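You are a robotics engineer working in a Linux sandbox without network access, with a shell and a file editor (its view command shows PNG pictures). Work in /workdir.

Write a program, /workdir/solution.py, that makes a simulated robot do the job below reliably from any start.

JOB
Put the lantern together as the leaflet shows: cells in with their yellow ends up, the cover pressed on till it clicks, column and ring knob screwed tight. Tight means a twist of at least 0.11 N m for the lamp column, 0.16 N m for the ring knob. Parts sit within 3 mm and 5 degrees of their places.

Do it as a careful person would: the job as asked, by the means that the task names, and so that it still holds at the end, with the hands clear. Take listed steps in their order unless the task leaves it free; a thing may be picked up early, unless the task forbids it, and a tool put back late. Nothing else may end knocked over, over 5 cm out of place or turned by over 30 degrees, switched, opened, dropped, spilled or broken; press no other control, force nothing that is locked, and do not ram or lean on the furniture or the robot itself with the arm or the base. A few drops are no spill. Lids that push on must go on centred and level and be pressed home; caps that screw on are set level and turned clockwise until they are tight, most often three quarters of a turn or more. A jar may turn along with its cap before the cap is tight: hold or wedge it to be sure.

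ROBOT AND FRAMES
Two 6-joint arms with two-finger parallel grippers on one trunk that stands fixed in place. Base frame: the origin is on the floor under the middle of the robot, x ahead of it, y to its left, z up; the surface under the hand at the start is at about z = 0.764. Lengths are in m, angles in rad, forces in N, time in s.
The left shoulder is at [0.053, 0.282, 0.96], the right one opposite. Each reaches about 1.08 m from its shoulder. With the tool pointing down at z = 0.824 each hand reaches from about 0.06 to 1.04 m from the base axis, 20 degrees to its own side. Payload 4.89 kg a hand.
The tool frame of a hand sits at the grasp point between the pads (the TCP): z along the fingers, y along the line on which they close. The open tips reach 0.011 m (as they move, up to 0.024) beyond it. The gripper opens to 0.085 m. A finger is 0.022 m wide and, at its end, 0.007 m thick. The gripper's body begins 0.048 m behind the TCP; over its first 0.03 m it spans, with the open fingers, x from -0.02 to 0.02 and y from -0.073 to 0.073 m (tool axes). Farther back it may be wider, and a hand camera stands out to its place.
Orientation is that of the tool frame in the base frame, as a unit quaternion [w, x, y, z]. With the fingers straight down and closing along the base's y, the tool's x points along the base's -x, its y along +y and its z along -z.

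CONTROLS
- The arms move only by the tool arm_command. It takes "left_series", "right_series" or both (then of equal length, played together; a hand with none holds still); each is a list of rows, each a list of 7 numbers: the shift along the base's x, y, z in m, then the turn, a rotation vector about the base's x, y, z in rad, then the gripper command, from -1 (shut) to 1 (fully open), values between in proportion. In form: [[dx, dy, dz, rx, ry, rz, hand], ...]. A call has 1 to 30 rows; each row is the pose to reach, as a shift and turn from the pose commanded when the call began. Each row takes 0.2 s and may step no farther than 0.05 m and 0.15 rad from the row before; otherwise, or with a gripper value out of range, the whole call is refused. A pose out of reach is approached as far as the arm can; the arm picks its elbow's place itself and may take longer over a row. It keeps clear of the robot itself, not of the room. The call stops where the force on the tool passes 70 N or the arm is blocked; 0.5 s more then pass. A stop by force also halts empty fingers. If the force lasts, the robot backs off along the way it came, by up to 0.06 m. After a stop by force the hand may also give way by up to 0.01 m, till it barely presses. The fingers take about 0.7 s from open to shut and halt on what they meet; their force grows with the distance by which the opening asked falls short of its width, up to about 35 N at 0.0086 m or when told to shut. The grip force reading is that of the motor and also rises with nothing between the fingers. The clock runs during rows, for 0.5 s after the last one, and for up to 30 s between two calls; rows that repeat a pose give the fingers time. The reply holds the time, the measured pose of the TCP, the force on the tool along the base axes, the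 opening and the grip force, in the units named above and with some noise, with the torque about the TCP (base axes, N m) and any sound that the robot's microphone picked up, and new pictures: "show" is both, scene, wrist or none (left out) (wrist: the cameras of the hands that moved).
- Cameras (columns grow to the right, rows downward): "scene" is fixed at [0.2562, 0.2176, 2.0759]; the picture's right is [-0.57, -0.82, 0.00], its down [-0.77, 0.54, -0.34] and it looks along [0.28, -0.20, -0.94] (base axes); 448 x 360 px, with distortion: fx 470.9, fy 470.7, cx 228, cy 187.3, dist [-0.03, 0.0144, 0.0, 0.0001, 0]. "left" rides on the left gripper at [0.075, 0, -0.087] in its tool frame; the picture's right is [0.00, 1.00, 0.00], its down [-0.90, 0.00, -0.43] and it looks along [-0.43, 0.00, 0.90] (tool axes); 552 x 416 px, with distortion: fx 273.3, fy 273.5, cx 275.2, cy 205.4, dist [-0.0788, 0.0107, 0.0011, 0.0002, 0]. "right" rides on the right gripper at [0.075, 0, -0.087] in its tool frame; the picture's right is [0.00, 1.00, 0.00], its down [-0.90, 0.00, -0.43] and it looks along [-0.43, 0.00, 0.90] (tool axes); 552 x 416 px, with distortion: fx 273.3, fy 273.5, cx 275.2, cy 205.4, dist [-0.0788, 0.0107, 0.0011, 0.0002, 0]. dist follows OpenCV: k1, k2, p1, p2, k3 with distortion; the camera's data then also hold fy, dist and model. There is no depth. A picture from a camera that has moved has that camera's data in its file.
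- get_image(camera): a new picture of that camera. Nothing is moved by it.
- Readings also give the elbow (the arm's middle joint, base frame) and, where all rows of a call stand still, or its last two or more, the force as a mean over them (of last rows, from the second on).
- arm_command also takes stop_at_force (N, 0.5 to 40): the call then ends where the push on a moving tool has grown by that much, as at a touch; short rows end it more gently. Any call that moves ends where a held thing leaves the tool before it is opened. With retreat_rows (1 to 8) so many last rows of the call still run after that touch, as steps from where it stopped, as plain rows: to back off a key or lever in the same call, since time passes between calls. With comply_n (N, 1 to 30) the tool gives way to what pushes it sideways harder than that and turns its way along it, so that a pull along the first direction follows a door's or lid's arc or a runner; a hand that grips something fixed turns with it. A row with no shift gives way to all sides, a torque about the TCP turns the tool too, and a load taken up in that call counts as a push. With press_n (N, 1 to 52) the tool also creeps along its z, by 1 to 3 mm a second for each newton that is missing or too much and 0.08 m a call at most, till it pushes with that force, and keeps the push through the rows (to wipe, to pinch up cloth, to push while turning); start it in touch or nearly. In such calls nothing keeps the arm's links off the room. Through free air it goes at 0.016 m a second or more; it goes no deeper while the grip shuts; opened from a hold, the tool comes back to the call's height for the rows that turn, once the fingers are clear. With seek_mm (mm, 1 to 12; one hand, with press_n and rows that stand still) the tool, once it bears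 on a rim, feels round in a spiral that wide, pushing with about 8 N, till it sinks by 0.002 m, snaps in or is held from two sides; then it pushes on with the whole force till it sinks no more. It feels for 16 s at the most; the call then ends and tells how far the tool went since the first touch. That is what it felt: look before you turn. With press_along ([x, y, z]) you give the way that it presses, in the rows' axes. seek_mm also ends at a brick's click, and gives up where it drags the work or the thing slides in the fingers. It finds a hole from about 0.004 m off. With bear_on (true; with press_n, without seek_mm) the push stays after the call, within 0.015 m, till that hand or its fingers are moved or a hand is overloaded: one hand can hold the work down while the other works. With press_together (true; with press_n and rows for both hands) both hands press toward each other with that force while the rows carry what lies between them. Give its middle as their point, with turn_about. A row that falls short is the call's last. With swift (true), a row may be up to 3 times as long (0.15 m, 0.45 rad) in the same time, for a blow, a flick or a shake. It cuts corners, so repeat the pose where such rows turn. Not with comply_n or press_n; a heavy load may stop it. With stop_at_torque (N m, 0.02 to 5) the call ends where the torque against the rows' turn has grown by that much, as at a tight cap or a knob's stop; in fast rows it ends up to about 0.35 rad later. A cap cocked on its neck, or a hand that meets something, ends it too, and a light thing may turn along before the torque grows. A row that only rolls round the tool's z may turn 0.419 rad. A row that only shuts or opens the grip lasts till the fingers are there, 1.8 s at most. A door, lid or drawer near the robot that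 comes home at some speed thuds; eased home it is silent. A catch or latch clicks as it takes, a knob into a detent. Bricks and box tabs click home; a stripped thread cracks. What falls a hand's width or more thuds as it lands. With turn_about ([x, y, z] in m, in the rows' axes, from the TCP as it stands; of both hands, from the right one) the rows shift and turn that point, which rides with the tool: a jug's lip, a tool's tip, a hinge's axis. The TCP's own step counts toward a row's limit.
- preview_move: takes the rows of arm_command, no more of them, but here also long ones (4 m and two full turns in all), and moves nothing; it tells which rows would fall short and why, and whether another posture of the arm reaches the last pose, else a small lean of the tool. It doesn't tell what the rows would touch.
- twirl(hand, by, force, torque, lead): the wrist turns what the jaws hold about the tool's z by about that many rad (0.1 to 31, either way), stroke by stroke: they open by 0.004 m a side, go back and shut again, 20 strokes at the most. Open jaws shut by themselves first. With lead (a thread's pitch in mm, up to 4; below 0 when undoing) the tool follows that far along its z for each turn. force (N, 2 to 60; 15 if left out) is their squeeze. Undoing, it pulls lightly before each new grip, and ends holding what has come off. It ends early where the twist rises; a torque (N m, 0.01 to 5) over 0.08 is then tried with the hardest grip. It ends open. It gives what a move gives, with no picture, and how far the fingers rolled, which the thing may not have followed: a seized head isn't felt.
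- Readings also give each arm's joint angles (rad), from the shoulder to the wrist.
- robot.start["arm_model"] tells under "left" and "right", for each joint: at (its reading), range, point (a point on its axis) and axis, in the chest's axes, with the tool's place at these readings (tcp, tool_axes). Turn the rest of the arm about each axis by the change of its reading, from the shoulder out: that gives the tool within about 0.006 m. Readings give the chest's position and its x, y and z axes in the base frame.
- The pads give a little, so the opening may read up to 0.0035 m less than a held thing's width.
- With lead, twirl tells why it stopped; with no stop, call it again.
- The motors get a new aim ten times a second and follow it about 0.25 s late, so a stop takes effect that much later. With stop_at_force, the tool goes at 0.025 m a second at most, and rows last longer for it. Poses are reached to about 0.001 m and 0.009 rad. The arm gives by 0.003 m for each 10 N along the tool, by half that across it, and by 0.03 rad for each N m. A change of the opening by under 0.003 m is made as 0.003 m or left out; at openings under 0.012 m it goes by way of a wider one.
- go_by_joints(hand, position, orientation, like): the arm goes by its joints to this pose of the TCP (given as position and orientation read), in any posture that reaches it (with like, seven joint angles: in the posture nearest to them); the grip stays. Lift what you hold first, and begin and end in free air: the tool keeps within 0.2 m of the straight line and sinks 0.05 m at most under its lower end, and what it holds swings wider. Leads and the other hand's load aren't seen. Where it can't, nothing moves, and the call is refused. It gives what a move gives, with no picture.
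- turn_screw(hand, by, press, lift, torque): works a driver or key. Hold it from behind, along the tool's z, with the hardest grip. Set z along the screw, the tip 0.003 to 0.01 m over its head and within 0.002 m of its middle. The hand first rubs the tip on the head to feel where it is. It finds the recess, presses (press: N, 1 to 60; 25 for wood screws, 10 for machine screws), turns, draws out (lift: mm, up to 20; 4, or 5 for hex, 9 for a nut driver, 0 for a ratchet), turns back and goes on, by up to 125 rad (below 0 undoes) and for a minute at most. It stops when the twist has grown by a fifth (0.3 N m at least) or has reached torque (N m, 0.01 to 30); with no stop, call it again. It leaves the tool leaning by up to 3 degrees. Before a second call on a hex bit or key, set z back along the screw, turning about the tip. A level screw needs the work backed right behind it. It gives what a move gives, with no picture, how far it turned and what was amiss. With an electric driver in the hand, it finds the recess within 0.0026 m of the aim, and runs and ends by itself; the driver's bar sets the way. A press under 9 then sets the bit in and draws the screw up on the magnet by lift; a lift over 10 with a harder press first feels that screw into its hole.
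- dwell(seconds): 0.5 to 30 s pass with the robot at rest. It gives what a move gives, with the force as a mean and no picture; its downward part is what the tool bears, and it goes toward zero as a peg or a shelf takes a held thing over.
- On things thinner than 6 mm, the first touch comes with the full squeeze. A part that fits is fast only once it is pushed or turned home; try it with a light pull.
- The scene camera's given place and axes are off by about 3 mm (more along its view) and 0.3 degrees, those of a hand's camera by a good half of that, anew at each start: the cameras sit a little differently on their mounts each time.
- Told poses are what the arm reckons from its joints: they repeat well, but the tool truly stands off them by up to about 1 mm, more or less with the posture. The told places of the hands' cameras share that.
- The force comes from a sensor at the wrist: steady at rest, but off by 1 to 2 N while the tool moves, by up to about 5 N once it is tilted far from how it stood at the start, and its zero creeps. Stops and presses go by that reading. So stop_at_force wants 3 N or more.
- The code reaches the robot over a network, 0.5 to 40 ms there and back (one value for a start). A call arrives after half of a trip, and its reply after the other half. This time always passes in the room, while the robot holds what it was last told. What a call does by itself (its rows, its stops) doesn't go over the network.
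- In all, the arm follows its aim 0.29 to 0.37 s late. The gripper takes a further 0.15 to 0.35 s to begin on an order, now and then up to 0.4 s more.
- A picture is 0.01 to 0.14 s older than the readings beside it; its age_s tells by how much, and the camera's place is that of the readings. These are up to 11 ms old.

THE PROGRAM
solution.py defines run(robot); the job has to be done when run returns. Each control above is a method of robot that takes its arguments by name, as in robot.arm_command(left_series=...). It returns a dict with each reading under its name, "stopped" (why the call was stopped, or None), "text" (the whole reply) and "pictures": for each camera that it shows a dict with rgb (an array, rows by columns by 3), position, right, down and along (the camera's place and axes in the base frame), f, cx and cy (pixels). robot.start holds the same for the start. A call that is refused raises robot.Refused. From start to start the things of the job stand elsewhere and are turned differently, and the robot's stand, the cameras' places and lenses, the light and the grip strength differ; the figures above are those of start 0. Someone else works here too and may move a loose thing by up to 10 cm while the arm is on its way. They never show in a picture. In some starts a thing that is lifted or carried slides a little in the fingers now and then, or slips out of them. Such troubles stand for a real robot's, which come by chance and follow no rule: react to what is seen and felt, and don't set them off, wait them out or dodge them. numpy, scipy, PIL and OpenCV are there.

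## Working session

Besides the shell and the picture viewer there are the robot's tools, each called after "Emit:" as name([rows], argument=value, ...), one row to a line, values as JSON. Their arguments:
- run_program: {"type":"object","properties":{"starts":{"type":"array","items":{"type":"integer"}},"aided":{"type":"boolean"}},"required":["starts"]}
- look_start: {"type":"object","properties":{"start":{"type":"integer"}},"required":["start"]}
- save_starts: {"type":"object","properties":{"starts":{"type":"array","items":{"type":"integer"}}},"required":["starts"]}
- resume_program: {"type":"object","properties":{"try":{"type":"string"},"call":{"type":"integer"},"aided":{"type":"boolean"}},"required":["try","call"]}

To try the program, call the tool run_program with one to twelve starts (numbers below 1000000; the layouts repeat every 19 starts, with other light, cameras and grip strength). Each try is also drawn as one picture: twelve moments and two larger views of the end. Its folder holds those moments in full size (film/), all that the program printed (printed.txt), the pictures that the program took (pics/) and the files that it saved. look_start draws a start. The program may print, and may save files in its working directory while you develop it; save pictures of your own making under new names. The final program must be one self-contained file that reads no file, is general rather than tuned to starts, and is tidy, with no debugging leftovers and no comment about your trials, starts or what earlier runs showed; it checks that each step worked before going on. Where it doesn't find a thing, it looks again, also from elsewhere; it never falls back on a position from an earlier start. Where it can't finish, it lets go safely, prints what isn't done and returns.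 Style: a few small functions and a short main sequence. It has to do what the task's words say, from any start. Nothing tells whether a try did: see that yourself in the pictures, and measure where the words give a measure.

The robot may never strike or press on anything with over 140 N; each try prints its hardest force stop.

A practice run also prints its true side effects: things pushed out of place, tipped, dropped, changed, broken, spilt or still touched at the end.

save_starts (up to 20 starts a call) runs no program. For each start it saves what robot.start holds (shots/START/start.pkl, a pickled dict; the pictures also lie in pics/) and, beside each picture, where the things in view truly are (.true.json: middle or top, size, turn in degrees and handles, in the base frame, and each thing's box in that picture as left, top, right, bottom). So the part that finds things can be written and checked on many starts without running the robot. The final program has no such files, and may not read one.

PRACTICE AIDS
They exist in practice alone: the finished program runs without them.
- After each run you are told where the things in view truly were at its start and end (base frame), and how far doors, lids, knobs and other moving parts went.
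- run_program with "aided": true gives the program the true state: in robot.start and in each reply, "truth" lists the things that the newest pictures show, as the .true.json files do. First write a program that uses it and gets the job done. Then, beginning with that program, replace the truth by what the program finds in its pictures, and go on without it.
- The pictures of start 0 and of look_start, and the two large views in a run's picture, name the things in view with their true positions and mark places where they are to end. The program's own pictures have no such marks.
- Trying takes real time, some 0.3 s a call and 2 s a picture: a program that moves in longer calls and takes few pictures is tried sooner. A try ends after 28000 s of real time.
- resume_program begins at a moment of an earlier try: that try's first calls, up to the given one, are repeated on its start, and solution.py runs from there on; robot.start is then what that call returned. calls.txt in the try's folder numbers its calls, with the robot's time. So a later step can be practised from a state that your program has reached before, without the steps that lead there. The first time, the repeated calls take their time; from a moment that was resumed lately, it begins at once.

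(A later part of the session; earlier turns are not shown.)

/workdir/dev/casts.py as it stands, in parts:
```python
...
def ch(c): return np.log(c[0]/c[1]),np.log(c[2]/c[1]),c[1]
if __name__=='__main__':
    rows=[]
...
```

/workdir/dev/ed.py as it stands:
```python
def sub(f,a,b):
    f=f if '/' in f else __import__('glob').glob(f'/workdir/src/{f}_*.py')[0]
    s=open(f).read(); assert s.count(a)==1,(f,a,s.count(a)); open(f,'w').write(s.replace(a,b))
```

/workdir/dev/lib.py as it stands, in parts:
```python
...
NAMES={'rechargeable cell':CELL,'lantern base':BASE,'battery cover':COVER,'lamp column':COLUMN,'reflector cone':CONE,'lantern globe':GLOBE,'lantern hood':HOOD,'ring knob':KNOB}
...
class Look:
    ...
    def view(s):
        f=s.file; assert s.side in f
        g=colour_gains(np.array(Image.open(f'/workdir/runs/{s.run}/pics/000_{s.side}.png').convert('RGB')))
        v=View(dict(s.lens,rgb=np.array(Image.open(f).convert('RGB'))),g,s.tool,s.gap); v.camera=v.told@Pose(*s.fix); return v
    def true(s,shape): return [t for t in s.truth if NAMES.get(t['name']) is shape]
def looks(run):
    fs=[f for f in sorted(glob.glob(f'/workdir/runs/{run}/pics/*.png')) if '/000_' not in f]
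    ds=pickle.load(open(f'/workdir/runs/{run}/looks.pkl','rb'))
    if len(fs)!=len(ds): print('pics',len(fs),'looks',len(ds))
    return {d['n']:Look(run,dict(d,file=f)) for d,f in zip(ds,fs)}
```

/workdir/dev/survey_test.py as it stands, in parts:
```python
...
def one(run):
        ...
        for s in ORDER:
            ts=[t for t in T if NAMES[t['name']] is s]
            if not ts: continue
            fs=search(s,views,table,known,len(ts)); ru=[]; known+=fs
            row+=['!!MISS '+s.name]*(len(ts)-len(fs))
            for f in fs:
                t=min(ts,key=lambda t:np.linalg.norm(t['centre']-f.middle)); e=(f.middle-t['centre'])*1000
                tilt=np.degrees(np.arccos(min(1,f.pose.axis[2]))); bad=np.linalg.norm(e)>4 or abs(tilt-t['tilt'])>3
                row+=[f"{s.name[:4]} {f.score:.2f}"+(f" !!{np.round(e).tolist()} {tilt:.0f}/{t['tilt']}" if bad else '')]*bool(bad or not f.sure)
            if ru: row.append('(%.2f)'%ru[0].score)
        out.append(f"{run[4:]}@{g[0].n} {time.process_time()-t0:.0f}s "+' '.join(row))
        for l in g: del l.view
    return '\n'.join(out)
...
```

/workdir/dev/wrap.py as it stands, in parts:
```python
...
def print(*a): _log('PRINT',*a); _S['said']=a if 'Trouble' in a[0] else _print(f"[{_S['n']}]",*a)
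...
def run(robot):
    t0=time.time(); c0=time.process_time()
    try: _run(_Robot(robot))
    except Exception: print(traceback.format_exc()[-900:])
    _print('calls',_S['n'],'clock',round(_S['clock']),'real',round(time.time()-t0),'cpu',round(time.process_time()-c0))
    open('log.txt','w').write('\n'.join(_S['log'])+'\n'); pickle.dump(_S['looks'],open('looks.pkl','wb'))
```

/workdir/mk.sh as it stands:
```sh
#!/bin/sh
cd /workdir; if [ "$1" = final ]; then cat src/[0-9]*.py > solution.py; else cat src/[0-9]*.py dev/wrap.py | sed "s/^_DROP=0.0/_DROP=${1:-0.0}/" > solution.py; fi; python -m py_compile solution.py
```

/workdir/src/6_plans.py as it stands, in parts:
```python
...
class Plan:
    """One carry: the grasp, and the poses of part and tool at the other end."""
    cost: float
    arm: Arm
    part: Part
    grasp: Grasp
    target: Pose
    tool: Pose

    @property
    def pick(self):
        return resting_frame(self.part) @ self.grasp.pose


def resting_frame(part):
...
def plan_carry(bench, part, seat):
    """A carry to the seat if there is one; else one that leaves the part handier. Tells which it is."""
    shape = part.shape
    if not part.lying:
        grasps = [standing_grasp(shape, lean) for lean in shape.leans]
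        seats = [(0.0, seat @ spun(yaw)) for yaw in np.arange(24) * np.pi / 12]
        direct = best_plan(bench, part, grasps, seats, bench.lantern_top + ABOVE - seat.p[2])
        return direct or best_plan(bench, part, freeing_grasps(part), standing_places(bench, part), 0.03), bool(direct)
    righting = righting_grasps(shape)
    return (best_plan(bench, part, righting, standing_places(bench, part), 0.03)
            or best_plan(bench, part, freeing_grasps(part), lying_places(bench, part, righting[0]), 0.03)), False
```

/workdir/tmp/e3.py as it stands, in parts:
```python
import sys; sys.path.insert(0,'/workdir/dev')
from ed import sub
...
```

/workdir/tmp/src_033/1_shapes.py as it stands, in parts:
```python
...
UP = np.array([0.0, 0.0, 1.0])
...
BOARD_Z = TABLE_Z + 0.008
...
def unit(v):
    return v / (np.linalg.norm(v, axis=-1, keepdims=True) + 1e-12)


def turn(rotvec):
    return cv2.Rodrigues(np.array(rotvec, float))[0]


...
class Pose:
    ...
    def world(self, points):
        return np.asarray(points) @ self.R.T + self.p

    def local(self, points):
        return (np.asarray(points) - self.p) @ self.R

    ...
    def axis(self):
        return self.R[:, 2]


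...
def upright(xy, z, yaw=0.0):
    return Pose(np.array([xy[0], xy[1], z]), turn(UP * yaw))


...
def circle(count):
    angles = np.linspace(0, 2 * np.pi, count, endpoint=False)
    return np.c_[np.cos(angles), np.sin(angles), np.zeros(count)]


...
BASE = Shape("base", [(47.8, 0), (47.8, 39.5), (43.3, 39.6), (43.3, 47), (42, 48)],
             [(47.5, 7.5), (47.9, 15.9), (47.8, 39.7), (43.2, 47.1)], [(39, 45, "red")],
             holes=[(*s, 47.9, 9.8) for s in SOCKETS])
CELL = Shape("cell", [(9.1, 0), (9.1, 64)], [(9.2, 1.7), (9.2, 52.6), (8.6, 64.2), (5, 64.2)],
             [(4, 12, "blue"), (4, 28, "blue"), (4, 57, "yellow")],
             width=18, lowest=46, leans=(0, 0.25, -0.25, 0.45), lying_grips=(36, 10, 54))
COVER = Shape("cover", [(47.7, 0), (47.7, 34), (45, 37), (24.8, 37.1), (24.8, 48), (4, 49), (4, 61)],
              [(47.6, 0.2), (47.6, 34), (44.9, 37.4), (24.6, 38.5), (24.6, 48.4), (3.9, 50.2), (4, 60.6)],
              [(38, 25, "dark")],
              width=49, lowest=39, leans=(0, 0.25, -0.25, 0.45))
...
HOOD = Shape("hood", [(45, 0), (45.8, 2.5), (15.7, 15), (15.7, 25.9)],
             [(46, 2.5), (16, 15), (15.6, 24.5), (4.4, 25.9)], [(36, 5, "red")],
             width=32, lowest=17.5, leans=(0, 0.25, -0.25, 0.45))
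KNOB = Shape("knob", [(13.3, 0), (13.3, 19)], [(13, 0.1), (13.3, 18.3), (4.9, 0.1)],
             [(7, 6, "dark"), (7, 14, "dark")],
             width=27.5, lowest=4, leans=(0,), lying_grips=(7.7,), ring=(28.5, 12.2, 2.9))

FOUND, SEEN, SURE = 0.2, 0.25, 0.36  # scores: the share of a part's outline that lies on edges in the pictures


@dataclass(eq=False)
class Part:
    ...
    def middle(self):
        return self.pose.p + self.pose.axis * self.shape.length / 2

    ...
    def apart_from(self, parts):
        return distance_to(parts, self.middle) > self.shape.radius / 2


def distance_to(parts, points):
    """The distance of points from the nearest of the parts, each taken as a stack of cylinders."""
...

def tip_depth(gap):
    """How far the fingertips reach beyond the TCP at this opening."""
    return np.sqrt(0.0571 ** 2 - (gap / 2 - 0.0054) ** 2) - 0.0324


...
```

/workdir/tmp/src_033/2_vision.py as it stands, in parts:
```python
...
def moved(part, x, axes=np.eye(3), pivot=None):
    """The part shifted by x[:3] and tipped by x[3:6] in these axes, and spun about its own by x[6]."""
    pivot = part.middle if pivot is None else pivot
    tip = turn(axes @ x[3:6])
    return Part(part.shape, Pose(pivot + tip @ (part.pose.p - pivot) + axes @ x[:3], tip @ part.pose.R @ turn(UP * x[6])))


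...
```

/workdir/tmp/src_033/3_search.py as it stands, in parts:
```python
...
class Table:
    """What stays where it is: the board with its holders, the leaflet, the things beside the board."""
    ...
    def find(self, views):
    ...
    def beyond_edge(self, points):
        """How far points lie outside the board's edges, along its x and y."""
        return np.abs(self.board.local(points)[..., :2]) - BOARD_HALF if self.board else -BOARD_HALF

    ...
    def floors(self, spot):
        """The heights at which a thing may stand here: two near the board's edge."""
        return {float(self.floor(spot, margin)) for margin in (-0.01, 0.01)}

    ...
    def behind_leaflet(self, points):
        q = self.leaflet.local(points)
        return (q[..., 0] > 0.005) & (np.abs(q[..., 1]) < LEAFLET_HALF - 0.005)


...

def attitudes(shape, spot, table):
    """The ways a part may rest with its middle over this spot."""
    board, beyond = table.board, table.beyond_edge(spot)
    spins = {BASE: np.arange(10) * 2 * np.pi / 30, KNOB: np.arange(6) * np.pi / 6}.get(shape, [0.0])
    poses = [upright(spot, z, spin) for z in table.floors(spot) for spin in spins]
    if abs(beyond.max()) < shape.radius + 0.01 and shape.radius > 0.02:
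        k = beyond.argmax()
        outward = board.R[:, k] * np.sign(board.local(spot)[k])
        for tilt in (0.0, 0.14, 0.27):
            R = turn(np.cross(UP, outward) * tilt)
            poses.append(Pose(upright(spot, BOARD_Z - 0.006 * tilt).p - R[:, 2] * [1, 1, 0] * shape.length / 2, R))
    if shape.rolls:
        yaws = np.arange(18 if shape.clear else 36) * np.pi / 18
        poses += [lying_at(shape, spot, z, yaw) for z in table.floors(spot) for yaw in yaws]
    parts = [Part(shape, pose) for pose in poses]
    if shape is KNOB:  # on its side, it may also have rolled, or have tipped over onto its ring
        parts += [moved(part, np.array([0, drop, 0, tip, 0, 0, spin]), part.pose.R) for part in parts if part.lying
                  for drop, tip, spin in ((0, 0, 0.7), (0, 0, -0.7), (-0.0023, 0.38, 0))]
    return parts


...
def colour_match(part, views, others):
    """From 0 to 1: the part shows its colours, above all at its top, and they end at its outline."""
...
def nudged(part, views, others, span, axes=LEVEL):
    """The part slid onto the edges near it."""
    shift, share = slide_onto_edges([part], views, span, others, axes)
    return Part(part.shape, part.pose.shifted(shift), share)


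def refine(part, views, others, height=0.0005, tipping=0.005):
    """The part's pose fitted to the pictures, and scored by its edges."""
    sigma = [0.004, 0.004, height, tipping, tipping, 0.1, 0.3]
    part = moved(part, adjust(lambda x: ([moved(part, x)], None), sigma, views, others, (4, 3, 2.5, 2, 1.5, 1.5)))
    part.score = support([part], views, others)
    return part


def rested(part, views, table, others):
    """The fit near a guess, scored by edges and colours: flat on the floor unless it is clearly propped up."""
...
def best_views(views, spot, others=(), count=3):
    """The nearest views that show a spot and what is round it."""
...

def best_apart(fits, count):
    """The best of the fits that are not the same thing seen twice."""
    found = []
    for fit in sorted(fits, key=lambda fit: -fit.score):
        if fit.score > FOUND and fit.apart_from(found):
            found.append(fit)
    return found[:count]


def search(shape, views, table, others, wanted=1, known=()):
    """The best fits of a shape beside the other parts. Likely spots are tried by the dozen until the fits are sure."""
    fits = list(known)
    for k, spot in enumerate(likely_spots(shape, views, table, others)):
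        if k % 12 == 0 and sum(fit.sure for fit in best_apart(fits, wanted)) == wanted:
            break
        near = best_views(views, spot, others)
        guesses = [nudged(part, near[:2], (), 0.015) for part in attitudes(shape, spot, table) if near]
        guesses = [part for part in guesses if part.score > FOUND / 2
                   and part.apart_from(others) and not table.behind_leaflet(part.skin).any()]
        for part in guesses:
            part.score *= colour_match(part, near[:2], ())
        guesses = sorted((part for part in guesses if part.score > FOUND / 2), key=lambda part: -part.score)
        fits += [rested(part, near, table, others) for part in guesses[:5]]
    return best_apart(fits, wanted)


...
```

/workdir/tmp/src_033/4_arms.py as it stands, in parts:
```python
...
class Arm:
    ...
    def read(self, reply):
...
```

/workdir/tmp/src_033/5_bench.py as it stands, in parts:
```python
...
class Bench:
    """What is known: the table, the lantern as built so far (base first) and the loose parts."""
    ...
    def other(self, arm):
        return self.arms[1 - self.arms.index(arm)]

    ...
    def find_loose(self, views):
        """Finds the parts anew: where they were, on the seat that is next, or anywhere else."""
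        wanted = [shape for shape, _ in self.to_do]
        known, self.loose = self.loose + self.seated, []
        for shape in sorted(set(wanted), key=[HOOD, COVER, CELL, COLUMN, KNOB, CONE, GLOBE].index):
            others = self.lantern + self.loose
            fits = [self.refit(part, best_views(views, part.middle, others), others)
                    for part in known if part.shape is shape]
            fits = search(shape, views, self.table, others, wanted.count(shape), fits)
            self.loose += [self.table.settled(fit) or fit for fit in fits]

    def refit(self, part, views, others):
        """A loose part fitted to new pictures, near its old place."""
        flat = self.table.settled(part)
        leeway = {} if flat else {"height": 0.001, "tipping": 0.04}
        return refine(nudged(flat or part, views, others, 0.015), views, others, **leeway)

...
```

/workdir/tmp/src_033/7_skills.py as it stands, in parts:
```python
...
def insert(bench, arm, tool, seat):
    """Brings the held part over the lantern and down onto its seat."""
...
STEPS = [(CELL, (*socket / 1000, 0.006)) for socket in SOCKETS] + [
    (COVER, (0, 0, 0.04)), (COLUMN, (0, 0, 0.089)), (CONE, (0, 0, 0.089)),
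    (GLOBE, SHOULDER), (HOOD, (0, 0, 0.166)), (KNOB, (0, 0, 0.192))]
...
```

```bash
cd /workdir && cp -r src tmp/src_034 && cat dev/ed.py && cat > dev/perch_test.py <<'EOF'
# scores of hypotheses on the lantern, for every logged survey
import sys; sys.path.insert(0,'/workdir/dev')
from lib import *
def surveys(L):
    ls=list(L.values()); k=0
    while k<len(ls):
        g=ls[k:k+8]
        if len(g)==8 and all(abs(l.p[2]-1.06)<.003 and l.gap>.08 for l in g): yield g,ls[min(k+8,len(ls)-1)]; k+=8
        else: k+=1
def perches(part, top):
    tips=[np.zeros(3)]+[tilt*way for tilt in (0.2,0.4) for way in circle(6)]
    return [moved(part,np.r_[0,0,z,tip,0]) for z in np.arange(0,top-part.pose.p[2],0.012) for tip in tips]
def one(run):
    try: L=looks(run)
    except Exception as e: return ''
    last=list(L.values()); out=[]; seen=[]; table=Table()
    fix={s:[l.fix for l in last if l.side==s][-1] for s in('left','right')}
    for g,nxt in surveys(L):
        for l in g: l.fix=fix[l.side]
        if not table.board: table.find([l.view for l in g])
        lantern=nxt.lantern
        if not lantern or len(lantern)>9 or g[0].n<60: continue
        key=(len(lantern),sorted({(t['name'],tuple(np.round(t['centre'],2))) for l in g for t in l.truth if t['name'] in NAMES}))
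        if key in seen: continue
        seen.append(key)
        shape,seat=STEPS[len(lantern)-1]
        part=Part(shape,Pose(lantern[0].pose.world(seat),np.eye(3)))
        ts=[t for l in g for t in l.true(shape) if np.linalg.norm((t['centre']-part.middle)[:2])<(.012 if shape is CELL else .04)]
        views=best_views([l.view for l in g],part.middle,lantern)
        t0=time.process_time()
        a=refine(nudged(part,views,lantern,0.003),views,lantern,height=.001,tipping=.04)
        ca=colour_match(a,views,lantern) if views else 0
        top=max(p.pose.p[2]+p.shape.length for p in lantern)
        gs=[nudged(p,views[:2],lantern,0.015) for p in perches(part,top)] if views else []
        gs=[p for p in gs if p.score>FOUND/2]
        for p in gs: p.score*=colour_match(p,views[:2],lantern)
        gs=sorted(gs,key=lambda p:-p.score)[:5]
        b=max([rested(p,views,table,lantern) for p in gs],key=lambda p:p.score,default=Part(shape,part.pose))
        tl=lambda p:np.degrees(np.arccos(min(1,p.pose.axis[2])))
        row=f"{shape.name:6} {'ON ' if ts else 'off'} {run[4:]}@{g[0].n} seat {a.score:.2f}*{ca:.2f} d{np.linalg.norm(a.middle-part.middle)*1000:.0f} perch {b.score:.2f} z{(b.middle-part.middle)[2]*1000:.0f} t{tl(b):.0f} {time.process_time()-t0:.0f}s"
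        if ts: row+=f" true {np.round((ts[0]['centre']-part.middle)*1000).astype(int).tolist()} t{ts[0]['tilt']} errs {np.linalg.norm(ts[0]['centre']-a.middle)*1000:.0f} {np.linalg.norm(ts[0]['centre']-b.middle)*1000:.0f}"
        out.append(row)
        for l in g: del l.view
    return '\n'.join(out)
if __name__=='__main__':
    from multiprocessing import Pool
    cv2.setNumThreads(1)
    with Pool(2) as p:
        for r in p.imap(one,[r for r in sorted(os.listdir('/workdir/runs')) if any(r.startswith(a) for a in sys.argv[1:])]):
            if r: print(r,flush=True)
EOF
ls runs | cut -c1-3 | uniq -c | tr '\n' ' '; OMP_NUM_THREADS=1 timeout 560 python dev/perch_test.py 03 > tmp/perch03.txt; sort tmp/perch03.txt | grep -c .; grep " ON " tmp/perch03.txt | sort
```

```text
def sub(f,a,b):
    f=f if '/' in f else __import__('glob').glob(f'/workdir/src/{f}_*.py')[0]
    s=open(f).read(); assert s.count(a)==1,(f,a,s.count(a)); open(f,'w').write(s.replace(a,b))
      1 002       1 003       1 004       1 005       1 006       1 007       1 008       1 009       1 010       1 011       1 012       3 013       1 014       1 015       2 016       8 017       6 018       6 019       1 020       1 021       1 022      10 023       4 024       6 025      10 026      12 027      10 033      12 034 39
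cell   ON  start56@63 seat 0.61*0.43 d1 perch 0.26 z0 t2 0s true [0, 0, 0] t0 errs 1 1
cell   ON  start61@81 seat 0.67*0.39 d0 perch 0.26 z-0 t5 1s true [0, -1, 0] t0 errs 1 2
column ON  start56@176 seat 0.57*1.00 d2 perch 0.75 z4 t0 0s true [1, 0, 4] t0 errs 3 1
column ON  start59@203 seat 0.54*1.00 d1 perch 0.63 z3 t0 1s true [0, -1, 4] t0 errs 3 2
column ON  start66@162 seat 0.54*0.83 d1 perch 0.73 z6 t0 1s true [1, -2, 4] t0 errs 4 3
cone   ON  start56@243 seat 0.31*0.09 d0 perch 0.38 z73 t25 1s true [4, 1, 73] t24 errs 73 1
cone   ON  start61@214 seat 0.41*0.08 d0 perch 0.15 z60 t14 1s true [0, 0, 0] t0 errs 1 60
cone   ON  start62@183 seat 0.26*0.22 d1 perch 0.24 z72 t29 1s true [3, -2, 73] t23 errs 74 2
cone   ON  start65@236 seat 0.42*0.29 d2 perch 0.21 z25 t23 1s true [0, 1, 0] t0 errs 3 27
cover  ON  start59@155 seat 0.44*0.94 d1 perch 0.41 z0 t1 1s true [0, -2, 2] t0 errs 2 2
cover  ON  start65@144 seat 0.43*0.97 d3 perch 0.42 z2 t0 1s true [-1, 1, 2] t0 errs 1 1
globe  ON  start58@271 seat 0.68*1.00 d1 perch 0.68 z0 t0 2s true [0, 0, 1] t0 errs 1 1
globe  ON  start61@263 seat 0.69*0.83 d0 perch 0.57 z0 t0 2s true [0, -1, 0] t0 errs 1 1
globe  ON  start67@209 seat 0.72*0.92 d1 perch 0.66 z1 t0 2s true [1, -1, 1] t0 errs 1 1
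hood   ON  start59@341 seat 0.58*1.00 d1 perch 0.58 z-1 t1 1s true [0, -1, 0] t0 errs 1 1
hood   ON  start65@307 seat 0.64*0.86 d1 perch 0.55 z0 t1 0s true [-1, 3, 0] t0 errs 2 2
```

```bash
cd /workdir && grep " off " tmp/perch03.txt | sort; OMP_NUM_THREADS=1 timeout 560 python dev/perch_test.py 023 024 025 026 027 > tmp/perch02.txt; sort tmp/perch02.txt | grep -v "^cell   off"
```

```text
cell   off start59@76 seat 0.26*0.10 d3 perch 0.07 z60 t15 1s
cone   off start43@195 seat 0.24*0.13 d1 perch 0.16 z60 t7 1s
cone   off start57@248 seat 0.31*0.08 d1 perch 0.14 z60 t21 1s
cone   off start58@177 seat 0.30*0.10 d1 perch 0.13 z60 t14 1s
cone   off start58@213 seat 0.28*0.12 d1 perch 0.13 z59 t25 1s
cone   off start60@203 seat 0.35*0.09 d1 perch 0.13 z60 t12 1s
cone   off start60@239 seat 0.29*0.08 d1 perch 0.13 z59 t14 1s
cone   off start60@266 seat 0.27*0.10 d1 perch 0.14 z60 t14 1s
cover  off start121@139 seat 0.21*0.17 d2 perch 0.04 z-1 t2 1s
globe  off start63@201 seat 0.21*0.38 d3 perch 0.21 z38 t11 2s
globe  off start66@243 seat 0.29*0.42 d3 perch 0.14 z36 t12 2s
globe  off start66@270 seat 0.27*0.39 d6 perch 0.19 z36 t23 2s
globe  off start66@297 seat 0.24*0.42 d4 perch 0.18 z37 t22 2s
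globe  off start66@352 seat 0.26*0.40 d5 perch 0.18 z38 t24 2s
globe  off start66@406 seat 0.29*0.30 d3 perch 0.16 z38 t23 2s
hood   off start57@317 seat 0.12*0.22 d4 perch 0.04 z13 t11 1s
hood   off start58@314 seat 0.14*0.10 d3 perch 0.02 z-1 t1 1s
hood   off start59@303 seat 0.13*0.10 d3 perch 0.03 z12 t11 1s
hood   off start61@309 seat 0.15*0.19 d3 perch 0.06 z11 t25 1s
knob   off start121@323 seat 0.16*0.10 d3 perch 0.03 z0 t22 0s
knob   off start43@289 seat 0.24*0.10 d5 perch 0.06 z0 t6 0s
knob   off start59@385 seat 0.20*0.10 d4 perch 0.02 z-1 t3 0s
knob   off start63@274 seat 0.12*0.10 d2 perch 0.02 z-1 t12 1s
cell   ON  start28@75 seat 0.49*0.41 d1 perch 0.21 z0 t0 1s true [-1, 0, 0] t0 errs 1 1
cell   ON  start30@144 seat 0.56*0.34 d1 perch 0.20 z0 t6 1s true [1, 0, 0] t0 errs 0 3
cell   ON  start30@458 seat 0.61*0.32 d1 perch 0.19 z0 t7 1s true [0, -1, 0] t0 errs 1 3
cell   ON  start30@74 seat 0.58*0.37 d1 perch 0.24 z1 t4 1s true [0, -1, 0] t0 errs 1 3
cell   ON  start32@110 seat 0.52*0.41 d1 perch 0.23 z1 t12 1s true [0, 0, 0] t0 errs 1 6
cell   ON  start33@102 seat 0.57*0.46 d1 perch 0.26 z-0 t1 1s true [1, -1, 0] t0 errs 2 2
column ON  start28@265 seat 0.20*0.69 d3 perch 0.23 z1 t22 0s true [1, -22, 2] t23 errs 23 22
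column ON  start29@253 seat 0.59*0.98 d2 perch 0.70 z4 t0 1s true [-1, 0, 4] t0 errs 4 2
column ON  start33@208 seat 0.21*0.51 d5 perch 0.13 z0 t13 1s true [17, -33, -12] t0 errs 35 22
column ON  start34@184 seat 0.64*0.99 d0 perch 0.64 z-1 t0 1s true [0, 0, 0] t0 errs 0 0
column ON  start47@165 seat 0.65*0.99 d2 perch 0.64 z1 t0 1s true [0, 1, 0] t0 errs 2 2
column off start24@153 seat 0.15*0.20 d5 perch 0.09 z0 t22 1s
column off start27@158 seat 0.19*0.07 d5 perch 0.02 z0 t24 0s
column off start27@188 seat 0.17*0.06 d4 perch 0.02 z12 t26 0s
column off start27@218 seat 0.15*0.07 d5 perch 0.02 z0 t23 0s
column off start31@342 seat 0.13*0.15 d3 perch 0.08 z12 t10 1s
column off start49@252 seat 0.10*0.20 d4 perch 0.07 z0 t23 1s
cone   ON  start24@498 seat 0.38*0.07 d0 perch 0.19 z60 t4 1s true [-1, 1, 0] t180 errs 1 60
cone   off start21@199 seat 0.29*0.13 d2 perch 0.13 z60 t21 1s
cone   off start24@223 seat 0.29*0.10 d1 perch 0.16 z60 t6 1s
cone   off start26@188 seat 0.28*0.08 d2 perch 0.12 z59 t27 1s
cone   off start29@317 seat 0.31*0.09 d2 perch 0.11 z60 t14 1s
cone   off start32@346 seat 0.31*0.09 d2 perch 0.19 z60 t2 1s
cone   off start47@222 seat 0.26*0.08 d1 perch 0.15 z61 t14 1s
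cone   off start49@321 seat 0.29*0.04 d1 perch 0.12 z107 t23 1s
cover  ON  start43@153 seat 0.30*0.90 d6 perch 0.42 z1 t8 1s true [-2, -9, 2] t8 errs 3 1
cover  ON  start43@316 seat 0.31*0.89 d7 perch 0.38 z1 t9 1s true [-3, -10, 2] t8 errs 3 1
cover  off start19@233 seat 0.21*0.10 d5 perch 0.04 z1 t22 1s
cover  off start21@110 seat 0.20*0.09 d5 perch 0.03 z23 t11 1s
cover  off start28@187 seat 0.22*0.09 d2 perch 0.06 z24 t5 1s
cover  off start29@193 seat 0.21*0.10 d2 perch 0.04 z-0 t2 1s
cover  off start31@285 seat 0.18*0.09 d1 perch 0.04 z12 t9 1s
cover  off start32@224 seat 0.24*0.10 d2 perch 0.05 z24 t24 1s
cover  off start32@250 seat 0.24*0.10 d2 perch 0.05 z24 t24 1s
cover  off start40@114 seat 0.19*0.09 d4 perch 0.04 z0 t21 1s
cover  off start49@195 seat 0.18*0.10 d5 perch 0.04 z13 t10 1s
globe  off start15@199 seat 0.27*0.29 d5 perch 0.16 z36 t23 2s
globe  off start26@235 seat 0.28*0.37 d3 perch 0.15 z23 t23 2s
globe  off start26@286 seat 0.26*0.30 d4 perch 0.16 z36 t22 2s
globe  off start29@364 seat 0.24*0.38 d3 perch 0.18 z36 t23 2s
globe  off start32@393 seat 0.31*0.43 d4 perch 0.16 z-1 t11 2s
globe  off start33@359 seat 0.29*0.46 d4 perch 0.19 z36 t11 2s
hood   off start29@410 seat 0.16*0.30 d3 perch 0.06 z-1 t11 1s
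hood   off start32@475 seat 0.15*0.10 d3 perch 0.02 z1 t24 1s
hood   off start37@253 seat 0.13*0.10 d2 perch 0.02 z0 t26 1s
hood   off start41@252 seat 0.12*0.10 d2 perch 0.02 z-0 t1 1s
knob   off start29@464 seat 0.18*0.10 d4 perch 0.03 z-1 t25 0s
knob   off start29@513 seat 0.19*0.10 d4 perch 0.02 z1 t1 0s
knob   off start32@529 seat 0.23*0.10 d3 perch 0.04 z-0 t24 0s
knob   off start33@450 seat 0.25*0.10 d1 perch 0.03 z0 t25 0s
knob   off start34@413 seat 0.16*0.10 d3 perch 0.02 z1 t13 0s
knob   off start35@282 seat 0.19*0.15 d2 perch 0.03 z1 t1 1s
knob   off start40@281 seat 0.18*0.10 d3 perch 0.03 z0 t15 0s
knob   off start68@262 seat 0.20*0.10 d3 perch 0.03 z0 t19 0s
```

```bash
cd /workdir && cat > tmp/e.py <<'EOF'
import sys; sys.path.insert(0,'dev')
from ed import sub
sub('3','''def attitudes(shape, spot, table):
    """The ways a part may rest with its middle over this spot."""
    board, beyond = table.board, table.beyond_edge(spot)
    spins = {BASE: np.arange(10) * 2 * np.pi / 30, KNOB: np.arange(6) * np.pi / 6}.get(shape, [0.0])
    poses = [upright(spot, z, spin) for z in table.floors(spot) for spin in spins]
    if abs(beyond.max()) < shape.radius + 0.01 and shape.radius > 0.02:
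        k = beyond.argmax()
        outward = board.R[:, k] * np.sign(board.local(spot)[k])
        for tilt in (0.0, 0.14, 0.27):
            R = turn(np.cross(UP, outward) * tilt)
            poses.append(Pose(upright(spot, BOARD_Z - 0.006 * tilt).p - R[:, 2] * [1, 1, 0] * shape.length / 2, R))
''','''def propped_at(shape, spot, z, outward, tilt):
    """The pose of a part that slopes down outward, with its foot's middle at this height."""
    R = turn(unit(np.cross(UP, outward)) * tilt)
    return Pose(upright(spot, z).p - R[:, 2] * [1, 1, 0] * shape.length / 2, R)


def attitudes(shape, spot, table, others):
    """The ways a part may rest with its middle over this spot: flat, over the board's edge or against another."""
    board, beyond = table.board, table.beyond_edge(spot)
    spins = {BASE: np.arange(10) * 2 * np.pi / 30, KNOB: np.arange(6) * np.pi / 6}.get(shape, [0.0])
    poses = [upright(spot, z, spin) for z in table.floors(spot) for spin in spins]
    if shape.radius > 0.02:
        outward = board.R[:, beyond.argmax()] * np.sign(board.local(spot)[beyond.argmax()])
        poses += [propped_at(shape, spot, BOARD_Z - 0.006 * tilt, outward, tilt)
                  for tilt in (0.0, 0.14, 0.27) if abs(beyond.max()) < shape.radius + 0.01]
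        poses += [propped_at(shape, spot, BOARD_Z + shape.radius * np.sin(tilt), spot - other.middle, tilt)
                  for tilt in (0.3, 0.45, 0.6) for other in others if distance_to([other], spot) < shape.radius + 0.01]
''')
sub('3','''def best_apart(fits, count):
    """The best of the fits that are not the same thing seen twice."""
    found = []
    for fit in sorted(fits, key=lambda fit: -fit.score):
''','''def best_fits(guesses, views, table, others, under=()):
    """Fits of the most promising guesses at one spot, for a part that lies beside the others or on those under it."""
    guesses = [nudged(part, views[:2], under, 0.015) for part in guesses if views]
    guesses = [part for part in guesses if part.score > FOUND / 2
               and part.apart_from(others) and not table.behind_leaflet(part.skin).any()]
    for part in guesses:
        part.score *= colour_match(part, views[:2], under)
    guesses = sorted((part for part in guesses if part.score > FOUND / 2), key=lambda part: -part.score)
    return [rested(part, views, table, [*others, *under]) for part in guesses[:5]]


def best_apart(fits, count, missed):
    """The best of the fits that are not the same thing seen twice; each vain try at one counts against it."""
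    fits = [replace(fit, score=fit.score * DOUBT ** sum(distance_to([fit], tool.p) < 0.01 for tool in missed))
            for fit in fits]
    found = []
    for fit in sorted(fits, key=lambda fit: -fit.score):
''')
sub('3','''def search(shape, views, table, others, wanted=1, known=()):''','''def search(shape, views, table, others, wanted=1, known=(), missed=()):''')
sub('3','''best_apart(fits, wanted)) == wanted:
            break
        near = best_views(views, spot, others)
        guesses = [nudged(part, near[:2], (), 0.015) for part in attitudes(shape, spot, table) if near]
        guesses = [part for part in guesses if part.score > FOUND / 2
                   and part.apart_from(others) and not table.behind_leaflet(part.skin).any()]
        for part in guesses:
            part.score *= colour_match(part, near[:2], ())
        guesses = sorted((part for part in guesses if part.score > FOUND / 2), key=lambda part: -part.score)
        fits += [rested(part, near, table, others) for part in guesses[:5]]
    return best_apart(fits, wanted)
''','''best_apart(fits, wanted, missed)) == wanted:
            break
        fits += best_fits(attitudes(shape, spot, table, others), best_views(views, spot, others), table, others)
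    return best_apart(fits, wanted, missed)


def search_lantern(part, views, table, lantern):
    """Fits of a part that may have dropped onto the lantern: on its seat, or askew over it."""
    views = best_views(views, part.middle, lantern)
    seated = refine(nudged(part, views, lantern, 0.003), views, lantern, height=0.001, tipping=0.04)
    if seated.score < SURE:
        seated.score *= DOUBT
    heights = np.arange(0, top_of(lantern) - part.pose.p[2], 0.012)
    tips = np.vstack([np.zeros(3), 0.2 * circle(6), 0.4 * circle(6)])
    askew = [moved(part, np.r_[0, 0, height, tip, 0]) for height in heights for tip in tips]
    return [seated, *best_fits(askew, views, table, [], lantern)]
''')
sub('1','''FOUND, SEEN, SURE = 0.2, 0.25, 0.36  # scores: the share of a part's outline that lies on edges in the pictures
''','''FOUND, SEEN, SURE = 0.2, 0.25, 0.36  # scores: the share of a part's outline that lies on edges in the pictures
DOUBT = 0.75
''')
sub('1','''def tip_depth(gap):''','''def top_of(parts):
    return max(part.pose.p[2] + part.shape.length for part in parts)


def tip_depth(gap):''')
sub('5','''        """Finds the parts anew: where they were, on the seat that is next, or anywhere else."""
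        wanted = [shape for shape, _ in self.to_do]
        known, self.loose = self.loose + self.seated, []
''','''        """Finds the parts anew: where they were, on the lantern, or anywhere else."""
        wanted = [shape for shape, _ in self.to_do]
        known, self.loose = self.loose, []
''')
sub('5','''            fits = search(shape, views, self.table, others, wanted.count(shape), fits)
''','''            fits += [fit for part in self.seated if part.shape is shape
                     for fit in search_lantern(part, views, self.table, self.lantern)]
            fits = search(shape, views, self.table, others, wanted.count(shape), fits, self.missed)
''')
sub('5','''
    @property
    def lantern_top(self):
        return max(part.pose.p[2] + part.shape.length for part in self.lantern)
''','')
import glob
for f in glob.glob('src/[67]*.py'):
    s=open(f).read(); open(f,'w').write(s.replace('bench.lantern_top','top_of(bench.lantern)'))
EOF
python tmp/e.py && ./mk.sh && cat > dev/loose_test.py <<'EOF'
# replays Bench.find_loose on the logged surveys, with what was known before
import sys; sys.path.insert(0,'/workdir/dev')
from lib import *
from perch_test import surveys
def one(run):
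    L=looks(run); last=list(L.values()); out=[]; seen=[]; table=Table()
    fix={s:[l.fix for l in last if l.side==s][-1] for s in('left','right')}
    for g,nxt in surveys(L):
        for l in g: l.fix=fix[l.side]
        if not table.board: table.find([l.view for l in g])
        lantern=nxt.lantern or [l for l in last if l.loose][0].lantern
        key=(len(lantern),sorted({(t['name'],tuple(np.round(t['centre'],2))) for l in g for t in l.truth if t['name'] in NAMES}))
        if key in seen or len(lantern)>9: continue
        seen.append(key); t0=time.process_time()
        b=Bench.__new__(Bench); b.table,b.steps,b.lantern,b.loose,b.missed=table,STEPS,lantern,g[0].loose,[]
        b.find_loose([l.view for l in g]); row=[]
        for s in {s for s,_ in b.to_do}:
            ts=[t for l in g for t in l.true(s)]; fs=[f for f in b.loose if f.shape is s]
            row+=['!!MISS '+s.name]*(sum(x is s for x,_ in b.to_do)-len(fs))
            for f in fs if ts else ():
                t=min(ts,key=lambda t:np.linalg.norm(t['centre']-f.middle)); e=(f.middle-t['centre'])*1000
                tilt=np.degrees(np.arccos(min(1,f.pose.axis[2]))); bad=np.linalg.norm(e)>4.5 or abs(tilt-t['tilt'])>5
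                row+=[f"{s.name[:4]} {f.score:.2f}"+(f" !!{np.round(e).tolist()} {tilt:.0f}/{t['tilt']}" if bad else '')]*bool(bad or not f.sure)
        out.append(f"{run[4:]}@{g[0].n} {time.process_time()-t0:.0f}s "+' '.join(row))
        for l in g: del l.view
    return '\n'.join(out)
if __name__=='__main__':
    from multiprocessing import Pool
    cv2.setNumThreads(1)
    with Pool(2) as p:
        for r in p.imap(one,[r for r in sorted(os.listdir('/workdir/runs')) if any(r.startswith(a) for a in sys.argv[1:])]): print(r,flush=True)
EOF
OMP_NUM_THREADS=1 timeout 570 python dev/loose_test.py 034 > tmp/l034.txt; wc -l tmp/l034.txt; awk 'NF>2' tmp/l034.txt
```

```text
48 tmp/l034.txt
start58@177 4s cone 0.54 !![0.0, -1.0, -5.0] 13/15
start62@183 4s cone 0.24 !![-1.0, -1.0, -1.0] 29/23
start66@270 4s glob 0.27 !![-115.0, 203.0, 78.0] 2/0
start66@297 4s glob 0.31 !![-127.0, 175.0, 79.0] 3/0
start66@352 4s glob 0.30 !![-122.0, 184.0, 79.0] 3/0
start66@406 4s glob 0.31 !![-140.0, 144.0, 79.0] 1/0
```

```bash
cd /workdir && sed -i 's/distance_to(\[fit\], tool.p) < 0.01 for/distance_to([fit], tool.p) < 0.015 for/' src/3_search.py && OMP_NUM_THREADS=1 timeout 578 python dev/loose_test.py 025 026 027 033 > tmp/l02.txt; wc -l tmp/l02.txt; awk 'NF>2' tmp/l02.txt
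```

```text
76 tmp/l02.txt
start28@265 24s glob 0.25 !![-9.0, 65.0, 1.0] 0/0 colu 0.23 !![-19.0, 11.0, -1.0] 22/23
start29@364 5s glob 0.21
start31@3 19s cell 0.31
start33@208 12s colu 0.26 !![298.0, -363.0, -130.0] 90/0
start49@321 4s cone 0.22 !![589.0, -106.0, 814.0] 0/180
start41@3 19s cone 0.35
start46@3 18s cell 0.41 !![-0.0, 1.0, -8.0] 0/0
start48@3 18s !!MISS globemultiprocessing.pool.RemoteTraceback: 
"""
Traceback (most recent call last):
  File "/workdir/dev/loose_test.py", line 11, in one
    lantern=nxt.lantern or [l for l in last if l.loose][0].lantern
                           ~~~~~~~~~~~~~~~~~~~~~~~~~~~~^^^
IndexError: list index out of range
"""

The above exception was the direct cause of the following exception:

Traceback (most recent call last):
  File "/workdir/dev/loose_test.py", line 31, in <module>
    for r in p.imap(one,[r for r in sorted(os.listdir('/workdir/runs')) if any(r.startswith(a) for a in sys.argv[1:])]): print(r,flush=True)
             ~~~~~~^^^^^^^^^^^^^^^^^^^^^^^^^^^^^^^^^^^^^^^^^^^^^^^^^^^^^^^^^^^^^^^^^^^^^^^^^^^^^^^^^^^^^^^^^^^^^^^^^^^^
IndexError: list index out of range
```

```bash
cd /workdir && cat > tmp/e.py <<'EOF'
import sys; sys.path.insert(0,'dev')
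from ed import sub
sub('3','''    if seated.score < SURE:
        seated.score *= DOUBT
''','')
sub('3','''    return [seated, *best_fits(''','''    return [unless_clear(seated), *best_fits(''')
sub('3','''def search_lantern(''','''def unless_clear(fit):
    """A fit that rests on edges alone counts in full only if it is clear."""
    return fit if fit.score > SURE else replace(fit, score=fit.score * DOUBT)


def search_lantern(''')
sub('5','''            fits = [self.refit(part, best_views(views, part.middle, others), others)
''','''            fits = [unless_clear(self.refit(part, best_views(views, part.middle, others), others))
''')
EOF
python tmp/e.py; ./mk.sh; ls -d runs/*start46 runs/*start48; for r in runs/0{27,33}_start4[68]; do [ -f $r/log.txt ] && grep -E "survey|refit cell" $r/log.txt | head -8 | cut -c1-250; done
```

```text
runs/027_start46
runs/027_start48
[39 64s]   refit cell 0.26 moved [-0.9, -0.1, -0.2] err [173.5, 40.5, 5.3] tilt 0.3/0
[39 64s]   refit cell 0.20 moved [-11.5, 5.0, -0.0] err [126.9, 66.4, 5.5] tilt 0.7/0
[39 64s]   refit cell 0.27 moved [-12.7, -8.3, 0.0] err [125.7, 11.5, 5.6] tilt 0.1/0
[39 64s] survey hood 0.60 cover 0.50 cell 0.67~ cell 0.55 cell 0.41 column 0.55 knob 0.65~ cone 0.46 globe 0.33 
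[44 102s]   refit cell 0.66 moved [-0.8, -0.4, 0.1] err [-1.5, -0.8, 0.1] tilt 0.0/0
[46 104s]   refit cell 0.69 moved [-0.2, 0.3, -0.0] err [-1.7, -0.5, 0.0] tilt 0.1/0
[65 130s]   refit cell 0.70 moved [0.5, -0.1, 0.0] err [0.4, 0.5, 0.0] tilt 0.1/0
[67 131s]   refit cell 0.71 moved [-0.2, 0.1, -0.0] err [0.2, 0.6, 0.0] tilt 0.0/0
[39 66s]   refit cell 0.20 moved [-5.3, 7.8, -0.1] err [116.4, -67.2, 6.3] tilt 0.3/0
[39 66s]   refit cell 0.22 moved [-5.9, -3.6, -0.2] err [115.6, -120.1, 6.2] tilt 0.2/0
[39 66s]   refit cell 0.19 moved [-4.4, -8.2, 0.1] err [153.2, -104.1, 6.5] tilt 0.6/0
[56 113s]   refit cell 0.69 moved [0.1, -0.1, 0.1] err [0.8, 0.1, 0.1] tilt 0.1/0
[56 113s]   refit cell 0.60 moved [0.4, -0.1, -0.0] err [0.7, 0.3, -0.0] tilt 0.0/0
[56 113s]   refit cell 0.53 moved [0.5, -0.0, 0.2] err [0.9, 0.3, 0.2] tilt 0.0/0
[56 113s]   refit cell 0.25 moved [-2.7, -2.8, -0.1] err [118.2, -77.9, 6.3] tilt 0.3/0
[56 113s]   refit cell 0.22 moved [-5.4, -1.0, -0.0] err [115.3, -117.7, 6.4] tilt 0.2/0
```

```bash
cd /workdir && grep -E "plan|refit|gauge|PRINT" runs/027_start46/log.txt | head -24 | cut -c1-200; cat > tmp/t.py <<'EOF'
import sys; sys.path.insert(0,'/workdir/dev')
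from lib import *
from perch_test import surveys
L=looks('027_start46'); last=list(L.values()); fix={s:[l.fix for l in last if l.side==s][-1] for s in('left','right')}
g,nxt=next(surveys(L))
for l in g: l.fix=fix[l.side]
V=[l.view for l in g]; table=Table(); table.find(V)
lan=[l for l in last if l.loose][0]
print({tuple(np.round(t['centre'],4))+(t['tilt'],) for l in g for t in l.true(CELL)})
for p in lan.loose:
    if p.shape is CELL: print('logged',p.middle.round(4),p.pose.axis.round(2), table.board.local(p.middle).round(3))
o=lan.lantern+[p for p in lan.loose if p.shape in (HOOD,COVER)]
for f in search(CELL,V,table,o,3): print(f.middle.round(4),f.pose.axis.round(2),round(f.score,2))
EOF
OMP_NUM_THREADS=1 python tmp/t.py
```

```text
[39 64s]   refit cell 0.26 moved [-0.9, -0.1, -0.2] err [173.5, 40.5, 5.3] tilt 0.3/0
[39 64s]   refit cell 0.20 moved [-11.5, 5.0, -0.0] err [126.9, 66.4, 5.5] tilt 0.7/0
[39 64s]   refit cell 0.27 moved [-12.7, -8.3, 0.0] err [125.7, 11.5, 5.6] tilt 0.1/0
[39 64s] plan cell ('right', 0.68, 'direct', 'hand', [0.0, 0.0, 70.6], [18.0, 20.0])
[44 102s]   refit cell 0.66 moved [-0.8, -0.4, 0.1] err [-1.5, -0.8, 0.1] tilt 0.0/0
[46 104s]   refit cell 0.69 moved [-0.2, 0.3, -0.0] err [-1.7, -0.5, 0.0] tilt 0.1/0
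[54 113s]   gauge 0.56 [-0.3, -0.4, 70.8] ax [0.002, 0.005, -1.0] err [-1.4, -0.7, -0.4] tilt 0.3/1
[59 119s] plan cell ('left', 0.65, 'direct', 'hand', [0.0, 0.0, 70.6], [18.0, 20.0])
[65 130s]   refit cell 0.70 moved [0.5, -0.1, 0.0] err [0.4, 0.5, 0.0] tilt 0.1/0
[67 131s]   refit cell 0.71 moved [-0.2, 0.1, -0.0] err [0.2, 0.6, 0.0] tilt 0.0/0
[76 141s]   gauge 0.55 [-0.8, 0.6, 72.2] ax [-0.007, 0.001, -1.0] err [1.3, -0.1, -2.1] tilt 0.4/0
[81 148s] plan cell ('left', 1.2, [0.51, 0.075, 0.772], 'hand', [25.1, 0.0, 52.4], [18.0, 20.0])
[87 158s]   refit cell 0.62 moved [0.2, 0.1, 0.0] err [-0.8, -1.0, 0.1] tilt 90.0/90
[89 159s]   refit cell 0.58 moved [0.0, 0.3, 0.0] err [-0.8, -0.7, 0.1] tilt 90.0/90
[97 172s]   gauge 0.52 [25.3, 0.6, 52.6] ax [-0.699, -0.004, -0.715] err [0.9, 0.9, -0.8] tilt 0.4/1
[101 177s] plan cell ('left', 0.74, 'direct', 'hand', [0.0, 0.0, 70.6], [18.0, 20.0])
[106 183s]   refit cell 0.71 moved [-0.7, -0.1, -0.0] err [0.1, 0.4, -0.0] tilt 0.1/0
[108 184s]   refit cell 0.70 moved [-0.0, -0.3, -0.0] err [0.0, 0.1, -0.0] tilt 0.1/0
[115 194s]   gauge 0.65 [-0.4, 0.6, 70.6] ax [0.002, -0.003, -1.0] err [0.2, 0.8, -0.0] tilt 0.3/0
[120 201s] plan cover ('left', 0.35, 'direct', 'hand', [0.0, -0.0, 60.4], [49.0, 20.0])
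[125 209s]   refit cover 0.56 moved [0.5, 0.3, -0.3] err [0.5, 0.6, 0.2] tilt 0.1/0
[127 210s]   refit cover 0.57 moved [-0.0, -0.0, -0.3] err [0.4, 0.6, -0.2] tilt 0.0/0
[135 220s]   gauge 0.46 [-0.2, 1.1, 60.8] ax [0.004, -0.004, -1.0] err [0.6, 0.8, -0.6] tilt 0.5/0
[139 224s]   gauge 0.48 [0.0, 1.5, 61.0] ax [0.002, -0.005, -1.0] err [0.8, 1.3, -0.9] tilt 0.2/0
{(np.float64(0.527), np.float64(0.21), np.float64(0.804), 0), (np.float64(0.605), np.float64(0.371), np.float64(0.773), 90), (np.float64(0.483), np.float64(-0.02), np.float64(0.804), 0)}
logged [0.6041 0.3699 0.7731] [ 0.  1. -0.] [-0.038  0.35   0.001]
logged [0.5269 0.2105 0.804 ] [-0.  0.  1.] [-0.115  0.191  0.032]
logged [ 0.4823 -0.0205  0.804 ] [-0. -0.  1.] [-0.16  -0.04   0.032]
[0.6041 0.3699 0.7731] [0. 1. 0.] 0.67
[0.5269 0.2105 0.804 ] [-0.  0.  1.] 0.55
[ 0.4826 -0.0187  0.7959] [-0.  0.  1.] 0.41
```

```bash
cd /workdir && ./mk.sh 0.3
```

```text
(no output)
```

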